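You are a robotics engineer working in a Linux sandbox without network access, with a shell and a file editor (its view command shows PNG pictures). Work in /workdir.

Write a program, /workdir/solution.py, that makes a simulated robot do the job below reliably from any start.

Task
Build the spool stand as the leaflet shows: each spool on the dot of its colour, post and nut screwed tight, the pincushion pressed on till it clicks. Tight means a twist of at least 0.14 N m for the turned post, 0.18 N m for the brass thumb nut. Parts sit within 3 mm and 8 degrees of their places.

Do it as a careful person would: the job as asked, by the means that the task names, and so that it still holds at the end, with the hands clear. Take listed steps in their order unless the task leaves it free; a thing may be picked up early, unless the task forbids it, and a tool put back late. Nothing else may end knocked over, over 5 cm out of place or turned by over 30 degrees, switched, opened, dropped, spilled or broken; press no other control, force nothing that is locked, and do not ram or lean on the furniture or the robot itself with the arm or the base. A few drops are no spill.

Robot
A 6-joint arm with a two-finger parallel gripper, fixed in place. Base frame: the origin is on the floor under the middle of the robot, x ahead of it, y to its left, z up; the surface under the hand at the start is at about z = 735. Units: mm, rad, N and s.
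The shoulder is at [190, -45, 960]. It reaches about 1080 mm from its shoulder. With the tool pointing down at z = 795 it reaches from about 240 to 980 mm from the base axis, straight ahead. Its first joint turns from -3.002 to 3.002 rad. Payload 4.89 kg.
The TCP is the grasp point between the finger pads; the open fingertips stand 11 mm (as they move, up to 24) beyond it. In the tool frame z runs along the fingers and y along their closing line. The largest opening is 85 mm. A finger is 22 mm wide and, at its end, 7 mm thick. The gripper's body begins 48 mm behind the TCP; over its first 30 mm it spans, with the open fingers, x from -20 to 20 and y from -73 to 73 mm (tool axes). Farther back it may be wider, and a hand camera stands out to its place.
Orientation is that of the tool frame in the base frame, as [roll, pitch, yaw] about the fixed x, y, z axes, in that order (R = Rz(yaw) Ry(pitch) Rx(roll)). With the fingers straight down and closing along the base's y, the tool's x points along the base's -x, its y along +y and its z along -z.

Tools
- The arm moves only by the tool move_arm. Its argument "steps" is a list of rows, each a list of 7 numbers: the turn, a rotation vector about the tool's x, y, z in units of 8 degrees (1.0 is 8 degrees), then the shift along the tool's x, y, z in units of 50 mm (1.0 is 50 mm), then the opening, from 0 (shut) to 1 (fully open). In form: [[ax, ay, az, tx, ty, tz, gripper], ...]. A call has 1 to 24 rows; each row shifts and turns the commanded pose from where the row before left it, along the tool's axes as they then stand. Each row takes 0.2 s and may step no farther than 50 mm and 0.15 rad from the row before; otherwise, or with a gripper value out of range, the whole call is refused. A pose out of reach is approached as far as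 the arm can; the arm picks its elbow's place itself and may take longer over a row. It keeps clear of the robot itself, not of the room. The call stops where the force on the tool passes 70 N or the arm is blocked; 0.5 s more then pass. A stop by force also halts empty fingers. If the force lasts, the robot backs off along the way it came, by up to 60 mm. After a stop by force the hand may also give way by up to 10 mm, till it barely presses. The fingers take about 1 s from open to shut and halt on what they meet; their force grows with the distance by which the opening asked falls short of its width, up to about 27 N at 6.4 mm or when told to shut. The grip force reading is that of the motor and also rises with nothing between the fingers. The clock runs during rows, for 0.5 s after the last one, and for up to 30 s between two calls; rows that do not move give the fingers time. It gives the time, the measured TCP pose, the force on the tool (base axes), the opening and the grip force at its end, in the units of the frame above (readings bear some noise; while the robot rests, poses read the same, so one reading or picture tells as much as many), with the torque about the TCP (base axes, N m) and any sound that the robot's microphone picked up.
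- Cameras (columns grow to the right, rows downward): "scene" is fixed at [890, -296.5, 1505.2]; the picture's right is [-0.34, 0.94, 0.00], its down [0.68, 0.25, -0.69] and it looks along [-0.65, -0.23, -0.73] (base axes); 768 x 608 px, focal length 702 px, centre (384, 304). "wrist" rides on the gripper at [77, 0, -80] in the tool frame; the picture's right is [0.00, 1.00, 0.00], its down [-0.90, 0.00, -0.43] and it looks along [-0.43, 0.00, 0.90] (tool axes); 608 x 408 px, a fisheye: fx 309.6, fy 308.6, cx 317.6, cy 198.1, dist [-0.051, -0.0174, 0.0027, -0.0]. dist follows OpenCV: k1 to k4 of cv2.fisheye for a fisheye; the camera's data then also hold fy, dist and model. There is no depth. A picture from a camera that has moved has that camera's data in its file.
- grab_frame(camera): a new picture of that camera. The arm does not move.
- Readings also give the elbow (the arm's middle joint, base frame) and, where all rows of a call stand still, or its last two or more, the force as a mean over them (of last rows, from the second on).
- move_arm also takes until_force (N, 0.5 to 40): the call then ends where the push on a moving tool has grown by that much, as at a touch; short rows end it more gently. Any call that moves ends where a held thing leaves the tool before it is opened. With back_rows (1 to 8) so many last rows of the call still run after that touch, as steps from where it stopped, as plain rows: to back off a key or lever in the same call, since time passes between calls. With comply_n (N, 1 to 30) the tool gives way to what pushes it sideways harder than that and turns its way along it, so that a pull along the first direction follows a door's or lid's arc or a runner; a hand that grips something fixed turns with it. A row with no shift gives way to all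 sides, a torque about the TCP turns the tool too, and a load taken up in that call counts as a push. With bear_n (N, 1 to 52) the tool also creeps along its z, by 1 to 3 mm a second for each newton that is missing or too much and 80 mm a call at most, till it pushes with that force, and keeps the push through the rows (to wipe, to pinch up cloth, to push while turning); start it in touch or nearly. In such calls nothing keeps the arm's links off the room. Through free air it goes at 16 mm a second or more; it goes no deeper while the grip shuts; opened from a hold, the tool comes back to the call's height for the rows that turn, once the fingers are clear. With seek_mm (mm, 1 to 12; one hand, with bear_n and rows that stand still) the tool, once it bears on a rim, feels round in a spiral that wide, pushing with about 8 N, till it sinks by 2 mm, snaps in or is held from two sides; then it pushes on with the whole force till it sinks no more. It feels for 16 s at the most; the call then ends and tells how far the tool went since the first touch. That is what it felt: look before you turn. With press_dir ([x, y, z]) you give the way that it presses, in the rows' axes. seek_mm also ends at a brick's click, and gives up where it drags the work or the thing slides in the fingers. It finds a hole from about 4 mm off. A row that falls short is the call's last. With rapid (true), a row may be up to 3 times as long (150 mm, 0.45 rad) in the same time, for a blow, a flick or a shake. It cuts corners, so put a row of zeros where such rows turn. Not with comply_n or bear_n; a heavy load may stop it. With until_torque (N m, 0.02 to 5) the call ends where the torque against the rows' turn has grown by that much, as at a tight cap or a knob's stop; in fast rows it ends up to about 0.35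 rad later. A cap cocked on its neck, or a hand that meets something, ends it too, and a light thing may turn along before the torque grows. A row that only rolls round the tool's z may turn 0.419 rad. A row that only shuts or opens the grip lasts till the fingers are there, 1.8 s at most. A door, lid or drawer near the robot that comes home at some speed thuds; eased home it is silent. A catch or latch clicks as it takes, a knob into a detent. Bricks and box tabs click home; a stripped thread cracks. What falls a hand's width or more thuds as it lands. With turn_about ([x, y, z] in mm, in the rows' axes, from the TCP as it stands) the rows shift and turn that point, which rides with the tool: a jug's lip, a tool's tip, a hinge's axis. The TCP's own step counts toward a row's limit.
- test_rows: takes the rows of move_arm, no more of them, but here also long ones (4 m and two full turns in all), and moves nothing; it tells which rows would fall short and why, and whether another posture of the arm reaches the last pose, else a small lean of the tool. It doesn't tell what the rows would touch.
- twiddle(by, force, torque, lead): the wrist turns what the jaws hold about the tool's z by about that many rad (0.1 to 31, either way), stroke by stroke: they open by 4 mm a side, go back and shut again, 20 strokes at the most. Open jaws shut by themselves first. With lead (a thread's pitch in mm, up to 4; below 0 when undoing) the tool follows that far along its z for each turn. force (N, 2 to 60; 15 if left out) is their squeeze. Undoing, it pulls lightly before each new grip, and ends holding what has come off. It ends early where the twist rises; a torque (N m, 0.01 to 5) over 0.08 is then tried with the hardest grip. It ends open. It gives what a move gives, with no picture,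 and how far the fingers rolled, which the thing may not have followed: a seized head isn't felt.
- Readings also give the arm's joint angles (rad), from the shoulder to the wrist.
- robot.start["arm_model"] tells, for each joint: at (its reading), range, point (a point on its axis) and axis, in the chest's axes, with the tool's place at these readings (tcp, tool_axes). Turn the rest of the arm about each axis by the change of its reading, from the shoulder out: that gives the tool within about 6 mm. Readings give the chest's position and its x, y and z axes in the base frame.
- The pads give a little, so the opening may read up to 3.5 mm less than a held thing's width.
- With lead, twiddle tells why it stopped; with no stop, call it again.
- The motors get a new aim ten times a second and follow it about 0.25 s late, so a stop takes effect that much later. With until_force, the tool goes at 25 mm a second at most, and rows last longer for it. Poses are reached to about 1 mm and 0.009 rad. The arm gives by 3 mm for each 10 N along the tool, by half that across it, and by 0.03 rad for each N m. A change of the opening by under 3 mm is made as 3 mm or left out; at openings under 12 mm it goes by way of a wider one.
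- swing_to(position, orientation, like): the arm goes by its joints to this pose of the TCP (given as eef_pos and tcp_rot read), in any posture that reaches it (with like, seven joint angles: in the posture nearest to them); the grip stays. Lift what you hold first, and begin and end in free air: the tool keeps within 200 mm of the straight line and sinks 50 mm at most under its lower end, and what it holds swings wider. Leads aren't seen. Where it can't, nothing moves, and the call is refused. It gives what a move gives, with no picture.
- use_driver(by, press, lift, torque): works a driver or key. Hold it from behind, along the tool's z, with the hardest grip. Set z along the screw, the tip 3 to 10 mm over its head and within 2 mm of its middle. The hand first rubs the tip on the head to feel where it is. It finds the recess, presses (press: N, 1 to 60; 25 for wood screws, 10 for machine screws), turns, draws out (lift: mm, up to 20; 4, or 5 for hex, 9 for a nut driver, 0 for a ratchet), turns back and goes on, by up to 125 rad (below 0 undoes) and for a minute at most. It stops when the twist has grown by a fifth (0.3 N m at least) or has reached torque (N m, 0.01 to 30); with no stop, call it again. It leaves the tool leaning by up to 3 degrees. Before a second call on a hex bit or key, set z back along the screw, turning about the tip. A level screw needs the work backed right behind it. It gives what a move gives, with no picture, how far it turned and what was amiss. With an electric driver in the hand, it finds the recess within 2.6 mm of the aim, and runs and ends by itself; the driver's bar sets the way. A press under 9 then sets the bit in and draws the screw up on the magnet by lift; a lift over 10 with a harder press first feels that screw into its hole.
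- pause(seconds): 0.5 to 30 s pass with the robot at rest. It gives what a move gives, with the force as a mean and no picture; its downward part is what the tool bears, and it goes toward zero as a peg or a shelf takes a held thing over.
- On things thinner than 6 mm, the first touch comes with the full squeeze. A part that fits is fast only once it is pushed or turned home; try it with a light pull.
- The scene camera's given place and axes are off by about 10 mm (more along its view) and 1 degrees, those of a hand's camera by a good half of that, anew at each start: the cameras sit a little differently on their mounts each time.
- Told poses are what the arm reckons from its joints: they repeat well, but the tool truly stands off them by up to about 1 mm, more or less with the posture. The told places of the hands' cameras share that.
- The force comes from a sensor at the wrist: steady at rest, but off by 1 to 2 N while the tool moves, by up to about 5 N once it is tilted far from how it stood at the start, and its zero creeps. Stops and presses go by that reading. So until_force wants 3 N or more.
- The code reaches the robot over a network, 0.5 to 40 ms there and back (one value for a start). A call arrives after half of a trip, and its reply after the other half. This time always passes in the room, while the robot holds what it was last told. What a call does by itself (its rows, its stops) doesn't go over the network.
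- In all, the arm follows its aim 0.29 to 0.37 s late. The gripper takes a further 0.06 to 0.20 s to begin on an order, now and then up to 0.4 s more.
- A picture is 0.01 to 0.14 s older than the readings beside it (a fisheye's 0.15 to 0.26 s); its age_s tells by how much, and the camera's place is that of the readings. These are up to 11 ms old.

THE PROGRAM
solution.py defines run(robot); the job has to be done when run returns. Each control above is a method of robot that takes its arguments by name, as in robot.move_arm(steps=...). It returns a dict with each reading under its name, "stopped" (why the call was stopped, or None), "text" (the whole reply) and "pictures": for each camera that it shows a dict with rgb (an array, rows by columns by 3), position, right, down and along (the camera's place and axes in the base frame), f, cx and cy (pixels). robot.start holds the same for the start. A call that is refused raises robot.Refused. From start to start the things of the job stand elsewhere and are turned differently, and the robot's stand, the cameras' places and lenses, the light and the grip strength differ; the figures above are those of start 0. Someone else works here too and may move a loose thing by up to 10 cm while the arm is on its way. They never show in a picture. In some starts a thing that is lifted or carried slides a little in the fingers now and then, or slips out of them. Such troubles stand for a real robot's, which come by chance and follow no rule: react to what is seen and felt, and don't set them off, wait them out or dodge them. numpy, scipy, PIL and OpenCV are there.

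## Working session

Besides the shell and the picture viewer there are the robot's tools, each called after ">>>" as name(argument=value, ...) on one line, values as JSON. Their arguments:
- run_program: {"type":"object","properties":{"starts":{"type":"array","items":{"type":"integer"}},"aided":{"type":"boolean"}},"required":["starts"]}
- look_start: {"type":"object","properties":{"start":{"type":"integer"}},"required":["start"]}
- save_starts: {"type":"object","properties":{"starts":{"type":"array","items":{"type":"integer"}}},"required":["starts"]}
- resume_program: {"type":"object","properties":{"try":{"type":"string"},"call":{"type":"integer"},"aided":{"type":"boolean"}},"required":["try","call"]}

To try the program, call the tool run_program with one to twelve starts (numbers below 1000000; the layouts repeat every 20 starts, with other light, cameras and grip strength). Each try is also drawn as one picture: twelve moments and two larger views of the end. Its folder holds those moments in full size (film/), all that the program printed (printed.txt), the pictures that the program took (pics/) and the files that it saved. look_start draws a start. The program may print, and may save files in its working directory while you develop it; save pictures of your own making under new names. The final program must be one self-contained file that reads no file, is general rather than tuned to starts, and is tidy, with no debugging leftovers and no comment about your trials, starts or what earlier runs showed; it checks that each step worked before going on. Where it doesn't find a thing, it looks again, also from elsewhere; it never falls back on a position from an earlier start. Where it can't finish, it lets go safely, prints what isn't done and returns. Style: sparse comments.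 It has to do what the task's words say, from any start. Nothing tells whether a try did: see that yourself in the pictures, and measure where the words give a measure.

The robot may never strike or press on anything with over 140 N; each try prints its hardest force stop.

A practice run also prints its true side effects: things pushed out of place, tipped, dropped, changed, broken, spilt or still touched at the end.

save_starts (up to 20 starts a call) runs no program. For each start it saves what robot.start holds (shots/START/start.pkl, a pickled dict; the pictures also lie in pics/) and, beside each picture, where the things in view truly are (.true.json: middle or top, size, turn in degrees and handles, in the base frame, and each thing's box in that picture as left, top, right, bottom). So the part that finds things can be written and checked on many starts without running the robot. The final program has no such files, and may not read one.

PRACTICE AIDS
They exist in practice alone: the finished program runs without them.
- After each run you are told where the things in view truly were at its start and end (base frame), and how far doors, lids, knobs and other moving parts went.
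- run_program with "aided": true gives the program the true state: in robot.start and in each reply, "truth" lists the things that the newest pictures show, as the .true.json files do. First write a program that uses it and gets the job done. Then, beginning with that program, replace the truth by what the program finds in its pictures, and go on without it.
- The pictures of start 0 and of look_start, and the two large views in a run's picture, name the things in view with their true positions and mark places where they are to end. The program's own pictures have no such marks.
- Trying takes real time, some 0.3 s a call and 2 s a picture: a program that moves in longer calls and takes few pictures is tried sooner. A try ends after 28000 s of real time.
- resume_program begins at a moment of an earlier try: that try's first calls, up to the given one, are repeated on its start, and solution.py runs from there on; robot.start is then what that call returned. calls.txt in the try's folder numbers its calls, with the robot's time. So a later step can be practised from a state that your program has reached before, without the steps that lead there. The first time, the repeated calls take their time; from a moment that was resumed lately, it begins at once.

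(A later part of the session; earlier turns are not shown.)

```bash
cd /workdir && ls && cat mk.sh && wc -l src/* && cat src/a_head.py src/b_view.py src/c_foot.py
```

```text
dev
mk.sh
pics
runs
shots
solution.py
src
start0
#!/bin/bash
cd /workdir; python3 - "$@" <<'P'
import glob,sys
s="\n\n".join(open(f).read().strip("\n")+"\n" for f in sorted(glob.glob('src/[a-y]_*.py')))
if 'debug' in sys.argv: s+=open('dev/z_debug.py').read()
open('solution.py','w').write(s);compile(s,'solution.py','exec');print(len(s.split('\n')),'lines')
P
   59 src/a_head.py
  163 src/b_view.py
   89 src/c_foot.py
  241 src/d_shape.py
  105 src/e_find.py
  128 src/f_arm.py
   62 src/g_ground.py
  117 src/h_stand.py
  202 src/i_room.py
  472 src/j_job.py
 1638 total
"""Builds the spool stand: post, spools, upper tier, nut, bobbins, thimble, pincushion.

Lengths are in mm and angles in rad. A hand pose is (x, y, z, yaw, tilt, roll).
"""
import copy
from functools import lru_cache

import cv2
import numpy as np
from scipy import ndimage
from scipy.optimize import least_squares

PI = np.pi
UP = np.array([0.0, 0.0, 1.0])
NOMINAL_TABLE = 735.0


class Trouble(Exception):
    """A step went wrong in a way that calls for another attempt."""


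class OutOfReach(Trouble):
    """The arm fell short of a pose."""


class Lost(Exception):
    """The job cannot go on."""


def turn(vector):
    return cv2.Rodrigues(np.asarray(vector, float))[0]


def turn_between(a, b):
    """Rotation vector, in the axes of a, that takes a to b."""
    return cv2.Rodrigues(a.T @ b)[0].ravel()


def hand_axes(yaw, tilt, roll=0.0):
    """A positive tilt leans the hand toward the yaw's direction, with the camera on top."""
    return turn([0, 0, yaw]) @ turn([roll, 0, 0]) @ turn([0, tilt, 0]) @ np.diag([-1.0, 1.0, -1.0])


def heading(angle):
    angle = np.asarray(angle, float)
    return np.stack([np.cos(angle), np.sin(angle), 0 * angle], -1)


def wrap(angle, period=2 * PI):
    return (angle + period / 2) % period - period / 2


def norm(v):
    return np.linalg.norm(v, axis=-1)


def unit(v):
    return v / (norm(v)[..., None] + 1e-9)


# ---------------------------------------------------------------- the hand's shape

def fingertip(opening):
    """How far the fingertips stand beyond the TCP."""
    return float(np.interp(opening, [0, 35, 48, 65, 85], [24, 23.5, 21.5, 18, 11]))


def finger_links(opening):
    """Each link of one finger: half its width and its corners in the tool's y and z."""
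    y, z = opening / 2, fingertip(opening)
    return [(11, [(y, z), (y + 7, z), (y + 14, z - 8), (y + 14, z - 38), (y, z - 38)]),
            (14, [(y, z - 37), (y + 12, z - 34), (y + 31, z - 46), (y + 24, z - 57), (y, z - 50)]),
            (14, [(y + 31, z - 46), (66, -70), (54, -78), (y + 21, z - 55)]),
            (20, [(y + 14, z - 42), (22, -80), (6, -80), (y, z - 42)])]


def finger_points(opening, spacing):
    """Points on the surface of each link of both fingers, in tool axes."""
    clouds = []
    for half, corners in finger_links(opening):
        rim = np.concatenate([np.linspace(a, b, int(norm(np.subtract(a, b)) / spacing) + 1, False)
                              for a, b in zip(corners, corners[1:] + corners[:1])])
        cloud = np.concatenate([np.c_[np.full(len(rim), x), rim] for x in (-half, 0, half)])
        clouds += [cloud, cloud * [1, -1, 1]]
    return clouds


@lru_cache
def hand_balls(opening):
    """Balls (x, y, z, radius) in tool axes that cover the fingers, gripper and camera."""
    fingers = np.concatenate(finger_points(opening, 6))
    return np.r_[np.c_[fingers, np.zeros(len(fingers))],
                 [(0, -20, -68, 20), (0, 20, -68, 20), (0, 0, -115, 40), (0, 0, -150, 40),
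                  (0, 0, -195, 45), (0, 0, -240, 45), (80, 0, -86, 30), (45, 0, -115, 30)]]


# ---------------------------------------------------------------- pictures

# Each material's tint lies near a line, given relative to the table's tint: ends and spread.
MATERIALS = {
    "red": ((0.65, -0.08), (1.0, 0.05), 0.16), "orange": ((0.5, -0.42), (0.66, -0.72), 0.11),
    "yellow": ((0.15, -0.65), (0.22, -1.25), 0.14), "green": ((-0.2, -0.5), (-0.45, -0.65), 0.18),
    "blue": ((-0.12, 0.36), (-0.45, 0.68), 0.13), "purple": ((0.33, 0.27), (0.36, 0.72), 0.14),
    "wood": ((0.2, -0.04), (0.36, -0.28), 0.08), "brass": ((0.14, -0.45), (0.3, -1.4), 0.15),
    "china": ((-0.38, 0.12), (-0.75, 0.22), 0.12), "cloth": ((0.5, -0.12), (1.05, 0.28), 0.17),
    "steel": ((-0.03, 0.14), (-0.2, 0.33), 0.09), "pale": ((0.03, -0.03), (-0.16, 0.16), 0.09),
    "sheen": ((0.03, 0.17), (0.36, -0.28), 0.09)}


def chroma(rgb):
    """Log ratios red/green and blue/green; a colour cast only shifts them."""
    log = np.log(np.asarray(rgb, np.float32) + 6)
    return np.stack([log[..., 0] - log[..., 1], log[..., 2] - log[..., 1]], -1)


def pick(image, uv):
    """Bilinear samples of an image at pixel positions of any shape."""
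    flat = np.asarray(uv, np.float32).reshape(-1, 2)
    grid = np.resize(flat, (len(flat) // 1024 + 1, 1024, 2))
    out = cv2.remap(image, grid, None, cv2.INTER_LINEAR, borderMode=cv2.BORDER_REPLICATE)
    return out.reshape(-1, *image.shape[2:])[:len(flat)].reshape(uv.shape[:-1] + image.shape[2:])


class View:
    """A picture and the geometry between it and the room."""

    def __init__(self, picture, mount=np.zeros(6)):
        self.rgb = self.raw = cv2.GaussianBlur(picture["rgb"].astype(np.float32), (0, 0), 0.7)
        self.focal = np.array([picture["f"], picture.get("fy", picture["f"])])
        self.middle = np.array([picture["cx"], picture["cy"]])
        self.lens = picture["dist"] if picture.get("model") == "fisheye" else None
        u, _, v = np.linalg.svd(np.array([picture[k] for k in ("right", "down", "along")]).T)
        self.told = np.array(picture["position"], float), u @ v
        self.clear = np.pad(np.ones(np.subtract(self.rgb.shape[:2], 4), np.float32), 2)
        self.maps = {}
        self.remount(mount)

    def remount(self, mount):
        place, axes = self.told
        self.place, self.axes = place + axes @ mount[:3], axes @ turn(mount[3:])

    def bend(self, angle):
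        k, a2 = self.lens, angle * angle
        return 1 + a2 * (k[0] + a2 * (k[1] + a2 * k[2]))

    def pixel(self, points):
        q = (points - self.place) @ self.axes
        if self.lens is None:
            return self.middle + self.focal * q[..., :2] / np.maximum(q[..., 2:], 1)
        off = np.hypot(q[..., 0], q[..., 1]) + 1e-9
        angle = np.minimum(np.arctan2(off, q[..., 2]), 1.5)
        return self.middle + self.focal * q[..., :2] * (angle * self.bend(angle) / off)[..., None]

    def mask_hand(self, hand, opening, grow):
        """Marks what the fingers and the rim of the lens cover."""
        self.hand, self.opening = hand, opening
        covered = np.zeros(self.clear.shape, np.uint8)
        for cloud in finger_points(opening, 10):
            outline = cv2.convexHull(self.pixel(hand[0] + cloud @ hand[1].T).astype(np.int32))
            cv2.fillConvexPoly(covered, outline, 1)
        covered = cv2.dilate(covered, np.ones((2 * grow + 1,) * 2, np.uint8))
        rows, columns = np.indices(covered.shape)
        covered[np.hypot(columns - self.middle[0], rows - self.middle[1]) > 0.93 * self.focal[0]] = 1
        self.clear = np.pad(1 - covered[2:-2, 2:-2], 2).astype(np.float32)

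    def unmasked(self):
        view = copy.copy(self)
        view.clear = np.ones_like(self.clear)
        return view

    def shows(self, uv):
        return pick(self.clear, uv) > 0.99

    def balance(self, table):
        """Takes the table's tint as neutral and stresses colour, which shadows leave alone."""
        self.tint = chroma(self.raw) - np.float32(table)
        even = self.raw * np.exp(-np.float32([table[0], 0, table[1]]))
        grey = even.mean(-1, keepdims=True)
        self.rgb = grey + 2.2 * (even - grey)
        self.maps = {}

    def grain(self, blur=0):
        """Edge direction at each pixel as a double-angle vector, of length 1 on a clear edge."""
        if ("grain", blur) not in self.maps:
            light = norm(self.rgb)[..., None] + 40
            dx, dy = (cv2.Sobel(self.rgb, -1, *d) / (8 * light) for d in ((1, 0), (0, 1)))
            xx, yy, xy = (dx * dx).sum(-1), (dy * dy).sum(-1), (dx * dy).sum(-1)
            field = np.stack([xx - yy, 2 * xy], -1) / (xx + yy + 0.04 ** 2)[..., None]
            self.maps["grain", blur] = cv2.GaussianBlur(field, (0, 0), 0.6 + blur)
        return self.maps["grain", blur]

    def likeness(self, material, scale):
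        """How much each pixel looks like the material, from 0 to 1, at scale pixels a mm."""
        key = 4 * int(3 * scale) + 5 if material == "hole" else material.split()[0]
        if key not in self.maps:
            if material == "hole":
                light = self.raw.max(-1) + 10
                disc = cv2.getStructuringElement(cv2.MORPH_ELLIPSE, (key, key))
                like = 2.6 - 2.8 * light / cv2.morphologyEx(light, cv2.MORPH_CLOSE, disc)
            else:
                first, last, spread = MATERIALS[key]
                line, offset = np.subtract(last, first), self.tint - first
                offset -= np.clip(offset @ line / (line @ line), 0, 1)[..., None] * line
                like = np.exp(-0.5 * (offset * offset).sum(-1) / spread ** 2)
            self.maps[key] = np.clip(like, 0, 1).astype(np.float32)
        return self.maps[key]

    def edges(self, points, tangents, reach):
        """The strongest edge across each piece of outline: pixels, normals and contrasts."""
        uv = self.pixel(points)
        normal = unit(self.pixel(points + 0.1 * tangents) - uv)[:, ::-1] * [1, -1]
        steps = np.arange(-reach - 1, reach + 1.1, 0.5)
        strip = pick(self.rgb, uv[:, None] + steps[:, None] * normal[:, None])
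        slope = norm(strip[:, 2:] - strip[:, :-2])
        bias = 1 - 0.4 * (steps[2:-2] / reach) ** 2
        peak, each = (slope[:, 1:-1] * bias).argmax(1) + 1, np.arange(len(uv))
        before, top, after = (slope[each, peak + i] for i in (-1, 0, 1))
        fine = np.clip(0.5 * (after - before) / np.maximum(2 * top - before - after, 1e-3), -1, 1)
        found = uv + (steps[peak + 1] + 0.5 * fine)[:, None] * normal
        crest = (top >= before) & (top >= after) & self.shows(found)
        return found, normal, crest * top / (norm(strip[each, peak + 1]) + 40)


# ---------------------------------------------------------------- the foot

FOOT_TOP, FOOT_RADIUS, DOT_RING, DOT_RADIUS = 23.7, 78.0, 55.0, 20.0
DOTS = {"red": (0.60, 0.20), "orange": (0.25, -0.35), "yellow": (-0.12, -0.65),
        "green": (-0.60, -0.43), "blue": (-0.48, 0.56), "purple": (0.12, 0.60)}


def spot_foot(view, near, span):
    """Best match for the ring of coloured dots: (score, x, y, direction of the red dot)."""
    cell = 4.0
    xs = np.arange(-span, span + 1, cell)
    floor = np.stack(np.meshgrid(near[0] + xs, near[1] + xs, NOMINAL_TABLE + FOOT_TOP,
                                 indexing="ij"), -1)[:, :, 0]
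    uv = view.pixel(floor)
    tint = chroma(pick(view.raw, uv)) * view.shows(uv)[..., None]
    reach = np.arange(-18, 19) * cell
    patch = np.stack(np.meshgrid(reach, reach, 0.0, indexing="ij"), -1)[:, :, 0]
    disc = (norm(patch) < 72).astype(np.float32)
    spread = (cv2.filter2D(tint * tint, -1, disc)
              - cv2.filter2D(tint, -1, disc) ** 2 / disc.sum()).sum(-1)
    best = (0.0, 0.0, 0.0, 0.0)
    for red in np.arange(24) * PI / 12:
        model = np.zeros(disc.shape + (2,), np.float32)
        for k, colour in enumerate(DOTS.values()):
            model[norm(patch - DOT_RING * heading(red + k * PI / 3)) < DOT_RADIUS] = colour
        model = (model - model[disc > 0].mean(0)) * disc[..., None]
        match = sum(cv2.filter2D(tint[..., i], -1, model[..., i]) for i in range(2))
        match /= np.sqrt((spread + 0.02 * disc.sum()) * (model ** 2).sum())
        at = np.unravel_index(match.argmax(), match.shape)
        best = max(best, (float(match[at]), *floor[at][:2], red))
    return best


def dot_outlines(foot):
    around = np.arange(40) * PI / 20
    dots = foot[:3] + DOT_RING * heading(foot[3] + np.arange(6) * PI / 3)
    points = (dots[:, None] + DOT_RADIUS * heading(around)).reshape(-1, 3)
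    return points, np.tile(heading(around + PI / 2), (6, 1))


def fit_dots(view, near):
    """The foot (x, y, z, direction of red) as this picture alone has it, or None."""
    score, x, y, red = spot_foot(view, near, 120)
    centre = np.array([x, y, near[2]])
    points, tangents = dot_outlines(np.r_[centre, red])

    def outline(_, shift, axes):
        return centre + shift + (points - centre) @ axes.T, tangents @ axes.T

    if score > 0.6:
        shift, axes = settle(outline, [view], np.eye(3), [UP], centre, (8, 8, 6, 4, 3))
        return np.r_[centre + shift, red + np.arctan2(axes[1, 0], axes[0, 0])]


def calibrate(views, foot):
    """Fits the camera's mount and the foot to the dots' outlines: (foot, mount, quality)."""
    fits = [(view, fit_dots(view, foot)) for view in views]
    seen = [(view, view.edges(*dot_outlines(fit), 4)) for view, fit in fits if fit is not None]
    state = np.r_[foot, np.zeros(6)]
    if len(seen) < 5:
        return foot, state[4:], 0

    def misfit(trial):
        points, errors = dot_outlines(trial)[0], []
        for view, (found, normal, contrast) in seen:
            view.remount(trial[4:])
            errors.append(((view.pixel(points) - found) * normal).sum(1) * (contrast > 0.02))
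        prior = np.r_[trial[2] - foot[2], trial[4:7], 600 * trial[7:]] * 0.02
        return np.concatenate(errors + [prior])

    for scale in 3, 1, 0.6, 0.6:
        state = least_squares(misfit, state, loss="cauchy", f_scale=scale, x_scale="jac").x
        errors = np.abs(misfit(state)[:-7])
        seen = [(view, view.edges(*dot_outlines(state), 3)) for view, _ in seen]
    return state[:4], state[4:], np.mean((errors > 0) & (errors < 1))


def table_tint(views, foot):
    rings = np.concatenate([r * heading(np.arange(60) * PI / 30) for r in (100, 120, 140, 160)])
    samples = []
    for view in views:
        uv = view.pixel(foot[:3] - FOOT_TOP * UP + rings)
        samples.append(pick(view.raw, uv[view.shows(uv)]))
    samples = np.concatenate(samples)
    light = samples.max(1)
    usable = (light > np.percentile(light, 5)) & (light <= max(245, np.percentile(light, 15)))
    return np.median(chroma(samples[usable]), 0)
```

```bash
cd /workdir && cat src/d_shape.py src/e_find.py
```

```text
# ---------------------------------------------------------------- the parts

def across(axis):
    first = unit(np.cross(axis, [0.31, 0.83, 0.46]))
    return first, np.cross(axis, first)


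class Shape:
    """A turned part. Its profile runs from the underside's middle round to the top's middle,
    as (radius, height, material of the band that starts there)."""

    def __init__(self, name, main, profile):
        self.name = name
        self.corners = np.array([p[:2] for p in profile], float)
        self.materials = [p[2] for p in profile[:-1]]
        self.bands = np.diff(self.corners, axis=0)
        self.normals = unit(self.bands[:, ::-1] * [1, -1])
        self.radius, self.height = self.corners.max(0)
        self.size = np.hypot(self.radius, self.height / 2)
        self.main = main
        bent = (self.normals[1:] * self.normals[:-1]).sum(1) < 0.75
        self.creased = [False] + [b or self.materials[i] != self.materials[i + 1]
                                  for i, b in enumerate(bent)]

    def girth(self, height):
        return np.interp(height, self.corners[:, 1] + 1e-6 * np.arange(len(self.corners)),
                         self.corners[:, 0], 0, 0)


def spool_shape(colour):
    return Shape(colour + " spool", colour, [
        (0, 0, "hole"), (3.4, 0, "pale"), (14.5, 0, "pale"), (14.5, 3, colour),
        (14.5, 37, "pale"), (14.5, 39.7, "pale"), (3.4, 39.7, "hole"), (0, 39.7)])


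SPOOLS = [spool_shape(colour) for colour in DOTS]
POST = Shape("post", "wood", [
    (0, 0, "hole"), (4, 0, "wood"), (15.2, 0, "wood"), (15.2, 10.5, "wood"), (12, 15.5, "wood"),
    (12, 33.5, "wood"), (14.3, 41, "wood"), (14.3, 77, "wood"), (15.2, 79, "wood"),
    (15.2, 85.3, "wood"), (3.8, 85.3, "steel"), (3.8, 120.6, "steel"), (0, 120.6)])
NUT = Shape("nut", "brass", [
    (0, 0, "hole"), (4, 0, "brass"), (11.6, 0, "brass"), (11.6, 11.6, "brass"),
    (13.5, 15, "brass"), (13.5, 35.8, "brass"), (3.7, 35.8, "brass pin"),
    (3.7, 42.2, "brass pin"), (1.5, 45.7, "brass pin"), (0, 45.7)])
TIER = Shape("upper tier", "wood", [
    (0, 0, "sheen"), (55, 0, "sheen"), (55, 6.6, "sheen"), (11.8, 7.8, "sheen"),
    (11.8, 23.8, "sheen"), (4.3, 23.8, "hole"), (0, 23.8)])
BOBBIN = Shape("bobbin", "steel", [
    (0, 0, "hole"), (2.8, 0, "steel"), (10.3, 0, "steel"), (10.3, 11.8, "steel"),
    (2.8, 11.8, "hole"), (0, 11.8)])
THIMBLE = Shape("thimble", "china", [
    (0, 0, "china"), (9.4, 0, "china"), (9.4, 3, "china"), (7.6, 19.2, "china"),
    (5.1, 23.4, "china"), (0, 23.4)])
CUSHION = Shape("pincushion", "cloth", [
    (0, 0, "wood"), (23, 0, "wood"), (23, 11.7, "cloth"), (24.1, 18, "cloth"), (23.5, 24, "cloth"),
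    (20.3, 30, "cloth"), (16.6, 35, "cloth"), (8, 38.9, "cloth"), (0, 39.7)])


@lru_cache
def cylinder(radius, height):
    return Shape("cylinder", "wood", [
        (0, 0, "wood"), (radius, 0, "wood"), (radius, height, "wood"), (0, height)])


class Body:
    """A shape at a place: base is the middle of its underside."""

    def __init__(self, shape, base, axis=UP):
        self.shape, self.base, self.axis = shape, np.array(base, float), np.array(axis, float)

    def at(self, height):
        return self.base + height * self.axis

    @property
    def middle(self):
        return self.at(self.shape.height / 2)

    @property
    def lying(self):
        return self.axis[2] < 0.5

    def within(self, place, axes):
        """This body in the given frame's coordinates."""
        return Body(self.shape, (self.base - place) @ axes, self.axis @ axes)

    def carried(self, place, axes):
        return Body(self.shape, place + axes @ self.base, axes @ self.axis)

    def balls(self):
        """Balls of no size on the body's rims."""
        angle = np.arange(12)[:, None] * PI / 6
        out = np.c_[np.cos(angle), np.sin(angle)] @ across(self.axis)
        points = np.concatenate([self.at(h) + r * out for r, h in self.shape.corners[1:-1]])
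        return np.c_[points, np.zeros(len(points))]

    def moved(self, shift=0.0, axes=np.eye(3)):
        """This body shifted, and turned about its middle."""
        axis = axes @ self.axis
        return Body(self.shape, self.middle + shift - axis * self.shape.height / 2, axis)

    def polar(self, points):
        offset = points - self.base
        height = offset @ self.axis
        return np.sqrt(np.maximum((offset * offset).sum(-1) - height ** 2, 0)), height

    def distance(self, points):
        """From points to the body's surface, below zero inside it."""
        radius, height = self.polar(points)
        q = np.stack([radius, height], -1)[..., None, :] - self.shape.corners[:-1]
        bands = self.shape.bands
        share = np.clip((q * bands).sum(-1) / (bands * bands).sum(-1), 0, 1)
        gap = norm(q - share[..., None] * bands).min(-1)
        return np.where(radius < self.shape.girth(height), -gap, gap)

    def hides(self, points, eye):
        """Which of the points lie behind this body as seen from the eye."""
        sight = unit(eye - points)
        nearest = ((self.middle - points) * sight).sum(-1)
        steps = np.maximum(nearest[:, None] + np.linspace(-1, 1, 28) * self.shape.size, 1.5)
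        radius, height = self.polar(points[:, None] + steps[..., None] * sight[:, None])
        return ((radius < self.shape.girth(height) - 0.3) & (height > 0.3)
                & (height < self.shape.height - 0.3)).any(1)

    def outline(self, eye, spacing):
        """Points and tangents of the edges that an eye would see."""
        shape, axis = self.shape, self.axis
        first, second = across(axis)
        points, tangents = [], []
        for i in range(1, len(shape.bands)):
            radius, height = shape.corners[i]
            count = int(2 * PI * max(radius, 7) / spacing)
            angle = np.arange(count)[:, None] * 2 * PI / count
            out = np.cos(angle) * first + np.sin(angle) * second
            ring = self.at(height) + radius * out
            sight = unit(eye - ring)
            facing = np.array([((r * out + h * axis) * sight).sum(1)
                               for r, h in shape.normals[i - 1:i + 1]])
            hollow = shape.normals[i - 1] @ shape.bands[i] > 1e-6
            if hollow:
                keep = (facing.min(0) > 0.1) & shape.creased[i]
            else:
                keep = (facing.max(0) > 0) & ((facing.min(0) < 0) | shape.creased[i])
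            points.append(ring[keep])
            tangents.append(np.cross(axis, out)[keep])
        eye_radius, eye_height = self.polar(eye)
        toward = unit(eye - self.at(eye_height))
        for corner, band, (r, h) in zip(shape.corners, shape.bands, shape.normals):
            cosine = (corner[0] * r - (eye_height - corner[1]) * h) / (eye_radius * r + 1e-9)
            if r > 0.1 and abs(cosine) < 0.8:
                count = max(round(norm(band) / spacing), 1)
                along = corner + (np.arange(count)[:, None] + 0.5) / count * band
                for sine in np.sqrt(1 - cosine ** 2) * np.array([1, -1]):
                    out = cosine * toward + sine * np.cross(axis, toward)
                    points.append(self.base + along @ [out, axis])
                    tangents.append(np.tile(unit(band @ [out, axis]), (count, 1)))
        points, tangents = np.concatenate(points), np.concatenate(tangents)
        keep = ~self.hides(points, eye)
        return points[keep], tangents[keep]

    def surface(self, eye, spacing):
        """Points that an eye would see, by material."""
        shape, axis = self.shape, self.axis
        first, second = across(axis)
        patches = {}
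        for corner, band, (r, h), material in zip(shape.corners, shape.bands, shape.normals,
                                                  shape.materials):
            if norm(band) < 4 and material != "hole":
                continue
            count = max(int(norm(band) * (2 * corner[0] + band[0]) * PI / spacing ** 2), 10)
            share = 0.15 + 0.7 * (np.arange(count)[:, None] + 0.5) / count
            radius, height = (corner + share * band).T
            angle = np.arange(count)[:, None] * 2.4
            out = np.cos(angle) * first + np.sin(angle) * second
            points = self.at(height[:, None]) + radius[:, None] * out * (material != "hole" or 0.5)
            points = points[((r * out + h * axis) * unit(eye - points)).sum(1) > 0.3]
            patches.setdefault(material, []).append(points[~self.hides(points, eye)])
        return {material: np.concatenate(points) for material, points in patches.items()}


def edge_key(view, points, tangents):
    """What View.grain reads where an edge runs along these tangents."""
    x, y = np.moveaxis(unit(view.pixel(points + 0.1 * tangents) - view.pixel(points)), -1, 0)
    return np.stack([y * y - x * x, -2 * x * y], -1)


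def edge_match(view, points, tangents, blur=0):
    """How well the picture's edges run along these outlines, from -1 to 1."""
    grain = pick(view.grain(blur), view.pixel(points))
    return (grain * edge_key(view, points, tangents)).sum(-1).mean(-1)


def unhidden(points, view, body, others):
    keep = np.ones(len(points), bool)
    sight = unit(view.place - body.middle)
    for other in others:
        offset = other.middle - body.middle
        reach = body.shape.size + other.shape.size
        if other is not body and norm(offset - max(offset @ sight, 0) * sight) < reach:
            keep &= ~other.hides(points, view.place)
    return keep


def settle(outline, views, shifts, turns, centre, reaches, stiffness=0.05):
    """Slides and turns an outline onto the pictures' edges. Returns the shift and the turn."""
    shift, axes = np.zeros(3), np.eye(3)
    for reach in reaches:
        rates, errors, weights = [], [], []
        for view in views:
            points, tangents = outline(view, shift, axes)
            if len(points) < 3:
                continue
            uv = view.pixel(points)
            found, normal, contrast = view.edges(points, tangents, reach)
            aligned = (pick(view.grain(), found) * edge_key(view, points, tangents)).sum(1)
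            motions = list(shifts) + [np.cross(t, points - centre - shift) / 30 for t in turns]
            rates.append(np.stack([((view.pixel(points + 0.1 * m) - uv) * normal).sum(1) * 10
                                   for m in motions], -1))
            errors.append(((found - uv) * normal).sum(1))
            weights.append(np.clip(contrast / 0.12, 0, 1) * np.clip(aligned, 0, 1))
        if not rates:
            break
        rates, errors, weights = map(np.concatenate, (rates, errors, weights))
        step = np.zeros(rates.shape[1])
        for scale in reach * np.array([1, 0.5, 0.3, 0.25]):
            weighted = rates.T * weights / (1 + ((errors - rates @ step) / scale) ** 2) ** 2
            step = np.linalg.solve(weighted @ rates + stiffness * np.eye(len(step)),
                                   weighted @ errors)
        shift = shift + step[:len(shifts)] @ np.reshape(shifts, (-1, 3))
        axes = turn(step[len(shifts):] @ np.reshape(turns, (-1, 3)) / 30) @ axes
    return shift, axes


def refine(body, views, shifts, turns=(), others=(), reaches=(3, 2, 1.5)):
    def outline(view, shift, axes):
        points, tangents = body.moved(shift, axes).outline(view.place, 1.5)
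        keep = unhidden(points, view, body, others)
        return points[keep], tangents[keep]

    return body.moved(*settle(outline, views, shifts, turns, body.middle, reaches))


# ---------------------------------------------------------------- finding parts

FLAT = np.eye(3)[:2]


def agreement(body, views, shifts, others=(), blur=0.0):
    """How well the pictures bear out the body at each shift, by edges and by colours: 0 to 1."""
    sums = {}

    def add(key, values, shown):
        total, count = sums.get(key, (0, 0))
        sums[key] = total + (values * shown).sum(1), count + shown.sum(1)

    spacing = max(body.shape.size / 7, 2.5)
    for view in views:
        scale = view.focal[0] / norm(view.place - body.middle)
        points, tangents = body.outline(view.place, spacing)
        keep = unhidden(points, view, body, others)
        uv = view.pixel(points[keep] + shifts[:, None])
        grain = pick(view.grain(min(int(blur * scale), 4)), uv)
        add("edge", (grain * edge_key(view, points[keep], tangents[keep])).sum(-1), view.shows(uv))
        for material, points in body.surface(view.place, 1.6 * spacing).items():
            uv = view.pixel(points[unhidden(points, view, body, others)] + shifts[:, None])
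            add(material, pick(view.likeness(material, scale), uv), view.shows(uv))
    total, count = sums.pop("edge")
    score = np.clip(total / (count + 10), 0.01, 1)
    for material, (total, count) in sums.items():
        like = (total + 1) / (count + 2)
        score = score * np.minimum(like / 0.6, 1) ** (0.3 if material == "steel" else 0.7)
    return score


def lattice(directions, span, step):
    ticks = np.arange(-round(span / step), round(span / step) + 1) * step
    return np.stack(np.meshgrid(*[ticks] * len(directions)), -1).reshape(-1, len(directions)) @ directions


def locate(body, views, span, shifts=FLAT, spin=None, angle=0.0, others=()):
    """The best fit near the body, within span along the shifts and angle about spin: (score, body)."""
    step = max(span / 7, 1.0)
    while True:
        tried = []
        swing = 1.3 * step / body.shape.size
        for turned in lattice(np.eye(1), angle, swing)[:, 0] if angle else [0.0]:
            trial = body.moved(axes=turn(spin * turned)) if angle else body
            offsets = lattice(shifts, span, step)
            scores = agreement(trial, views, offsets, others, 0.4 * step)
            tried.append((scores.max(), trial.moved(offsets[scores.argmax()])))
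        body = max(tried, key=lambda t: t[0])[1]
        if step < 1.6:
            break
        span, angle, step = 1.3 * step, angle and swing, step / 2.2
    body = refine(body, views, shifts, [spin] if angle else [], others)
    return agreement(body, views, np.zeros((1, 3)), others)[0], body


def best_views(views, point, count):
    good = [v for v in views if v.shows(v.pixel(point + lattice(FLAT, 8, 8))).all()]
    return sorted(good, key=lambda v: norm(v.place - point))[:count]


def leads(views, material, height, size, centre, span, count):
    """Places where the pictures agree on a patch of the material of about this size."""
    cell = min(size / 1.5, 4.0)
    side = 2 * round(span / cell) + 1
    places = (np.array([*centre[:2], height]) + lattice(FLAT, span, cell)).reshape(side, side, 3)
    total, weight = 0, 0.3
    for view in views:
        uv = view.pixel(places)
        share = view.shows(uv) * ((view.place[2] - height) / norm(places - view.place)) ** 3
        like = view.likeness(material, view.focal[0] / (view.place[2] - height))
        total, weight = total + share * pick(like, uv), weight + share
    mean = total / weight
    blob = (ndimage.gaussian_filter(mean, 0.6 * size / cell)
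            - ndimage.gaussian_filter(mean, 1.5 * size / cell))
    peaks = (blob == ndimage.maximum_filter(blob, int(2 * size / cell) + 5)) & (blob > 0.015)
    return places[peaks][np.argsort(-blob[peaks])][:count]


def resting(shape, place, level, direction=None):
    """The shape standing at a place, or lying there with its top toward the direction."""
    if direction is None:
        return Body(shape, [*place[:2], level])
    axis = heading(direction)
    return Body(shape, [*place[:2], level + shape.radius] - axis * shape.height / 2, axis)


def search(shape, lying, views, level, centre, span, others=(), count=8):
    """All fits of the shape on a level surface, best first."""
    height = shape.radius if lying else shape.height * (0.3 if shape is TIER else 0.5)
    count *= 3 if shape is BOBBIN else 1
    places = [(place, 10 + 0.45 * shape.size) for place in
              leads(views, shape.main, level + height, shape.radius, centre, span, count)]
    if "hole" in shape.materials[-1] and not lying:
        places += [(place, 5) for place in
                   leads(views, "hole", level + shape.height, 3, centre, span, 3 * count)]
    fits = []
    for place, slack in places:
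        seen = best_views(views, place, 4)
        if seen and all(body.distance(place) > 0 for body in [*others, *(f[1] for f in fits if f[0] > 0.4)]):
            start = resting(shape, place, level, 0.0 if lying else None)
            fits.append(locate(start, seen, slack, FLAT, UP, PI * lying, others))
    return sorted(fits, key=lambda fit: -fit[0])
```

```bash
cd /workdir && cat src/f_arm.py src/g_ground.py src/h_stand.py
```

```text
# ---------------------------------------------------------------- the arm

EASY = np.array([400.0, -450.0])  # the arm reaches here however the hand is turned


def pose_of(place, yaw, tilt=0.0, roll=0.0):
    return np.array([*place, yaw, tilt, roll], float)


def raised(pose, height):
    return pose + [0, 0, height, 0, 0, 0]


class Arm:
    """Moves the hand between poses and knows which poses the joints allow."""

    def __init__(self, robot):
        self.robot, self.reading = robot, robot.start
        self.opening, self.barred = 85.0, []
        model = robot.start["arm_model"]
        chest, origin = np.array(robot.start["chest axes"]).T, robot.start["chest position"]
        self.used = [i for i, (low, high) in enumerate(model["range"]) if high > low]
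        self.rest, self.limits = (np.array(model[k])[self.used] for k in ("at", "range"))
        self.pivots = np.array(model["point"])[self.used] @ chest.T + origin
        self.shafts = np.array(model["axis"])[self.used] @ chest.T
        self.tool = chest @ model["tcp"] + origin, chest @ np.array(model["tool_axes"]).T
        self.sync()

    def measured(self):
        roll, pitch, yaw = self.reading["tcp_rot"]
        axes = turn([0, 0, yaw]) @ turn([0, pitch, 0]) @ turn([roll, 0, 0])
        return np.array(self.reading["eef_pos"], float), axes

    def sync(self, frame=None):
        self.place, self.axes = frame or self.measured()
        joints, axes = self.reading["joint angles"], self.axes
        about = joints[0] - joints[-1]
        yaw = about + wrap(np.arctan2(-axes[0, 1], axes[1, 1]) - about)
        self.pose = pose_of(self.place, yaw, np.arctan2(axes[2, 0], -axes[2, 2]),
                            np.arcsin(axes[2, 1]))

    def chain(self, joints):
        axes, shift, pivots, shafts = np.eye(3), np.zeros(3), [], []
        for pivot, shaft, angle in zip(self.pivots, self.shafts, joints - self.rest):
            pivots.append(axes @ pivot + shift)
            shafts.append(axes @ shaft)
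            step = turn(shaft * angle)
            shift, axes = shift + axes @ (pivot - step @ pivot), axes @ step
        return axes @ self.tool[0] + shift, axes @ self.tool[1], np.array(pivots), np.array(shafts)

    def posture(self, pose):
        """The joint angles at this pose, or None if it is out of reach."""
        if any(norm(pose[:2] - other[:2]) < 25 and norm(pose[3:] - other[3:]) < 0.1
               for other in self.barred):
            return None
        now, then = pose[:2] - self.pivots[0, :2], self.tool[0][:2] - self.pivots[0, :2]
        joints = self.rest.copy()
        joints[0] += wrap(np.arctan2(now[1], now[0]) - np.arctan2(then[1], then[0]))
        joints[-1] = joints[0] - pose[3]
        if abs(joints[-1]) > 3.8:
            return None
        goal = hand_axes(*pose[3:])
        for _ in range(25):
            place, axes, pivots, shafts = self.chain(joints)
            error = np.r_[pose[:3] - place, 200 * axes @ turn_between(axes, goal)]
            if error @ error < 4:
                spare = np.minimum(joints - self.limits[:, 0], self.limits[:, 1] - joints)
                return joints if spare.min() > 0.05 and spare[2] > 0.25 else None
            jacobian = np.c_[np.cross(shafts, place - pivots), 200 * shafts].T
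            step = np.linalg.solve(jacobian.T @ jacobian + 25 * np.eye(6), jacobian.T @ error)
            joints += step * min(1, 0.5 / np.abs(step).max())
        return None

    def strain(self, pose):
        """A cost that grows as the arm swings toward the robot's mast; infinite out of reach."""
        joints = self.posture(pose)
        past = np.inf if joints is None else -1.86 - joints[0] - 0.4 * max(joints[1] - 0.4, 0)
        return 1500 * max(past, 0) if past < 0.14 else np.inf

    def nearest(self, pose, strain=0.0):
        """The pose, drawn in as far as is needed to reach it."""
        pose = pose.copy()
        while self.strain(pose) > strain and norm(EASY - pose[:2]) > 10:
            pose[:2] += 8 * unit(EASY - pose[:2])
        return pose

    def rows(self, goal, step):
        start, rows = self.pose, []
        swing = norm((goal - start)[3:])
        count = int(max(norm(goal[:3] - start[:3]) / step, swing / 0.13)) + 1
        for i in range(1, count + 1):
            pose = start + (goal - start) * i / count
            axes = hand_axes(*pose[3:])
            rows.append([*turn_between(self.axes, axes) / np.radians(8),
                         *(pose[:3] - self.place) @ self.axes / 50, self.opening / 85])
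            self.place, self.axes, self.pose = pose[:3], axes, pose
        return [[float(v) for v in row] for row in rows]

    def move(self, *goals, step=40.0, **guards):
        """Go through the poses. Returns why the arm stopped short, or None."""
        rows = [row for goal in goals for row in self.rows(np.asarray(goal, float), step)]
        for i in range(0, len(rows), 24):
            self.reading = self.robot.move_arm(steps=rows[i:i + 24], **guards)
            short = "out of reach" in self.reading["text"] and "out of reach"
            if self.reading["stopped"] or short:
                self.sync()
                return self.reading["stopped"] or short
        return None

    def grip(self, opening):
        self.opening = float(np.clip(opening, 0, 85))
        self.reading = self.robot.move_arm(steps=[[0.0] * 6 + [self.opening / 85]])
        return self.width

    def feel_round(self):
        """Bears down lightly and spirals till the held part sinks onto its pin."""
        self.reading = self.robot.move_arm(steps=[[0.0] * 7] * 2, bear_n=8, seek_mm=4)
        self.sync()
        return self.reading["stopped"]

    def wait(self, seconds=0.5):
        self.reading = self.robot.pause(seconds=seconds)

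    @property
    def width(self):
        return self.reading["gripper_width"]


# ---------------------------------------------------------------- the table

def signed_distance(mask):
    return ndimage.distance_transform_edt(~mask) - ndimage.distance_transform_edt(mask)


class Ground:
    """The table from above: where it is bare and where other things stand on it.

    Pale things are leaflets, which rise from their edge by SLOPE up to PEAK. Anything else
    counts as at least BLOCK high.
    """
    CELL, SPAN = 5.0, 600.0
    SLOPE, PEAK, BLOCK = 1.8, 275.0, 145.0

    def __init__(self, views, centre, level, bodies):
        self.level, side = level, 2 * round(self.SPAN / self.CELL) + 1
        places = np.array([*centre[:2], level]) + lattice(FLAT, self.SPAN, self.CELL)
        self.places = places = places.reshape(side, side, 3)
        votes, pale, weight = 0, 0, 0.01
        for view in views:
            uv = view.pixel(places)
            share = view.shows(uv) * ((view.place[2] - level) / norm(places - view.place)) ** 3
            white = view.likeness("steel", 1) + view.likeness("pale", 1) > 0.4
            plain = (norm(view.tint - [0.02, -0.04]) < 0.15) | white & (view.raw.max(-1) > 222)
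            plain &= cv2.GaussianBlur(norm(view.grain()), (0, 0), 2.5) < 0.3
            for body in bodies:
                near = norm(places - body.middle) < body.shape.size + 3 * body.shape.height
                share[near] *= ~body.hides(places[near], view.place)
            votes, weight = votes + share * pick(plain.astype(np.float32), uv), weight + share
            pale = pale + share * pick(white.astype(np.float32), uv)
        bare = votes / weight > 0.45
        for body in bodies:
            bare |= body.distance(places + body.shape.radius * UP * body.lying) < 14
        labels, _ = ndimage.label(signed_distance(bare) < -3)
        bare = signed_distance(labels == labels[side // 2, side // 2]) <= 3
        top = cv2.fillConvexPoly(np.zeros(bare.shape, np.uint8),
                                 cv2.convexHull(np.argwhere(bare.T).astype(np.int32)), 1) > 0
        labels, _ = ndimage.label(signed_distance(signed_distance(top & ~bare) < -4) <= 4)
        taken = (labels > 0) & (np.bincount(labels.ravel()) * self.CELL ** 2 > 5000)[labels]
        # Past the table's edge there is air, except behind something that stands at that edge.
        inward = ndimage.distance_transform_edt(signed_distance(top) > -6, return_indices=True)[1]
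        taken = (taken | taken[inward[0], inward[1]]) & ~bare
        blocks = taken & (ndimage.gaussian_filter(taken * (pale / weight - 0.3), 8) < 0)
        self.to_blocks = (signed_distance(blocks) * self.CELL).astype(np.float32)
        self.to_things = (signed_distance(taken) * self.CELL).astype(np.float32)
        self.to_rim = (-signed_distance(top & ~taken) * self.CELL).astype(np.float32)

    def cells(self, points):
        return (points[..., :2] - self.places[0, 0, :2]) / self.CELL

    def room(self, points):
        """How far the points are from the nearest place that is not bare table."""
        return pick(self.to_rim, self.cells(points))

    def distance(self, points):
        cells, up = self.cells(points), points[..., 2] - self.level
        side = pick(self.to_things, cells)
        slant = (up - 20 + self.SLOPE * side) / np.hypot(1, self.SLOPE)
        return np.minimum(np.maximum(np.maximum(side, slant), up - self.PEAK),
                          np.maximum(pick(self.to_blocks, cells), up - self.BLOCK))

# ---------------------------------------------------------------- the stand

TIER_RING, TIER_SEAT, FIFTH = 41.75, 85.5, 2 * PI / 5


def pin_direction(base, views, about, span, pins=range(5), others=()):
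    """Where the tier's first pin points, by the lack of blue in brass: (contrast, direction)."""
    angles = about + np.linspace(-span, span, 2 * int(span / 0.004) + 1)
    feet = base + TIER_RING * heading(angles[:, None] + FIFTH * np.array(pins))
    points = (feet[:, :, None] + np.linspace(10, 20, 6)[:, None] * UP).reshape(len(angles), -1, 3)
    total, count = 0, 2
    for view in views:
        scale, yellow = view.focal[0] / norm(view.place - base), -view.tint[..., 1]
        ridge = (cv2.GaussianBlur(yellow, (0, 0), 0.6 * scale)
                 - cv2.GaussianBlur(yellow, (0, 0), 3 * scale))
        uv = view.pixel(points)
        shown = view.shows(uv)
        for other in others:
            for row in (0, -1):
                shown &= ~other.hides(points[row], view.place)
        total, count = total + (pick(ridge, uv) * shown).sum(1), count + shown.sum(1)
    contrast = total / count
    return contrast.max(), angles[contrast.argmax()]


class Slot:
    """A part's place on a pin. Heights count from the foot's top: of the pin's tip, and of the
    part's underside where it first rests and where it ends."""

    def __init__(self, shape, ring, angle, tip, seat, rest=None):
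        self.shape, self.ring, self.angle = shape, ring, angle
        self.tip, self.seat, self.rest = tip, seat, rest or seat
        self.upper = seat > TIER_SEAT
        self.height, self.done = None, False

    @property
    def filled(self):
        return self.height is not None


class Stand:
    """The foot and what has been built on it; twist is the tier's turn from the red dot."""

    def __init__(self, foot):
        self.centre, self.red, self.twist = np.array(foot[:3]), foot[3], 0.0
        self.tier = Slot(TIER, 0, 0, 120.8, TIER_SEAT)
        self.slots = [
            Slot(POST, 0, 0, 10.8, 0, rest=5.3),
            *(Slot(shape, DOT_RING, k * PI / 3, 32.3, 0.2) for k, shape in enumerate(SPOOLS)),
            self.tier,
            Slot(NUT, 0, 0, 120.8, 109.3, rest=117),
            *(Slot(BOBBIN if k < 4 else THIMBLE, TIER_RING, k * FIFTH, 110.5, 93.3)
              for k in range(5)),
            Slot(CUSHION, 0, 0, 155.3, 145.3, rest=146.3)]

    def direction(self, slot):
        return self.red + slot.angle + self.twist * slot.upper

    def point(self, slot, height):
        return self.centre + slot.ring * heading(self.direction(slot)) + height * UP

    def body(self, slot):
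        return Body(slot.shape, self.point(slot, slot.height))

    def bodies(self):
        foot = Body(cylinder(FOOT_RADIUS, FOOT_TOP), self.centre - FOOT_TOP * UP)
        return [foot] + [self.body(slot) for slot in self.slots if slot.filled]

    def bare_pins(self):
        return [Body(cylinder(4, slot.tip - slot.seat), self.point(slot, slot.seat))
                for slot in self.slots
                if not slot.filled and (slot.ring or slot.shape is POST)
                and (self.tier.filled or not slot.upper)]

    def landmarks(self, view, others):
        """The edges of the uppermost level that this picture can show."""
        if self.tier.filled:
            points, tangents = self.body(self.tier).outline(view.place, 1.5)
        else:
            points, tangents = dot_outlines(np.r_[self.centre, self.red])
        keep = view.shows(view.pixel(points))
        for body in [*self.bodies(), *others]:
            keep &= ~body.hides(points, view.place)
        return points[keep], tangents[keep]

    def sight(self, view, others=()):
        """Corrects the stand's place by a picture. False if it is not where it was."""
        points, tangents = self.landmarks(view, others)
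        if len(points) < 70:
            return True
        offsets = lattice(FLAT, 10, 1)
        offset = offsets[edge_match(view, points + offsets[:, None], tangents, 1).argmax()]

        def outline(_, shift, axes):
            return self.centre + offset + shift + (points - self.centre) @ axes.T, tangents @ axes.T

        shift, axes = settle(outline, [view], np.eye(3), [] if self.tier.filled else [UP],
                             self.centre + offset, (3, 3, 2, 1.5))
        self.match = edge_match(view, *outline(view, shift, axes))
        shift += offset
        if self.match < (0.3 if norm(shift) < 2.5 else 0.52) or abs(shift[2]) > 4:
            return False
        self.centre, self.red = self.centre + shift, self.red + np.arctan2(axes[1, 0], axes[0, 0])
        if self.tier.filled:
            self.sight_pins(view, 0.06, others)
        return True

    def sight_pins(self, view, span, others=()):
        pins = [round(slot.angle / FIFTH) for slot in self.slots
                if slot.ring == TIER_RING and not slot.filled]
        if pins:
            contrast, direction = pin_direction(self.point(self.tier, TIER_SEAT), [view],
                                                self.red + self.twist, span, pins,
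                                                [*self.bodies(), *others])
            if contrast > 0.2:
                self.twist = direction - self.red
```

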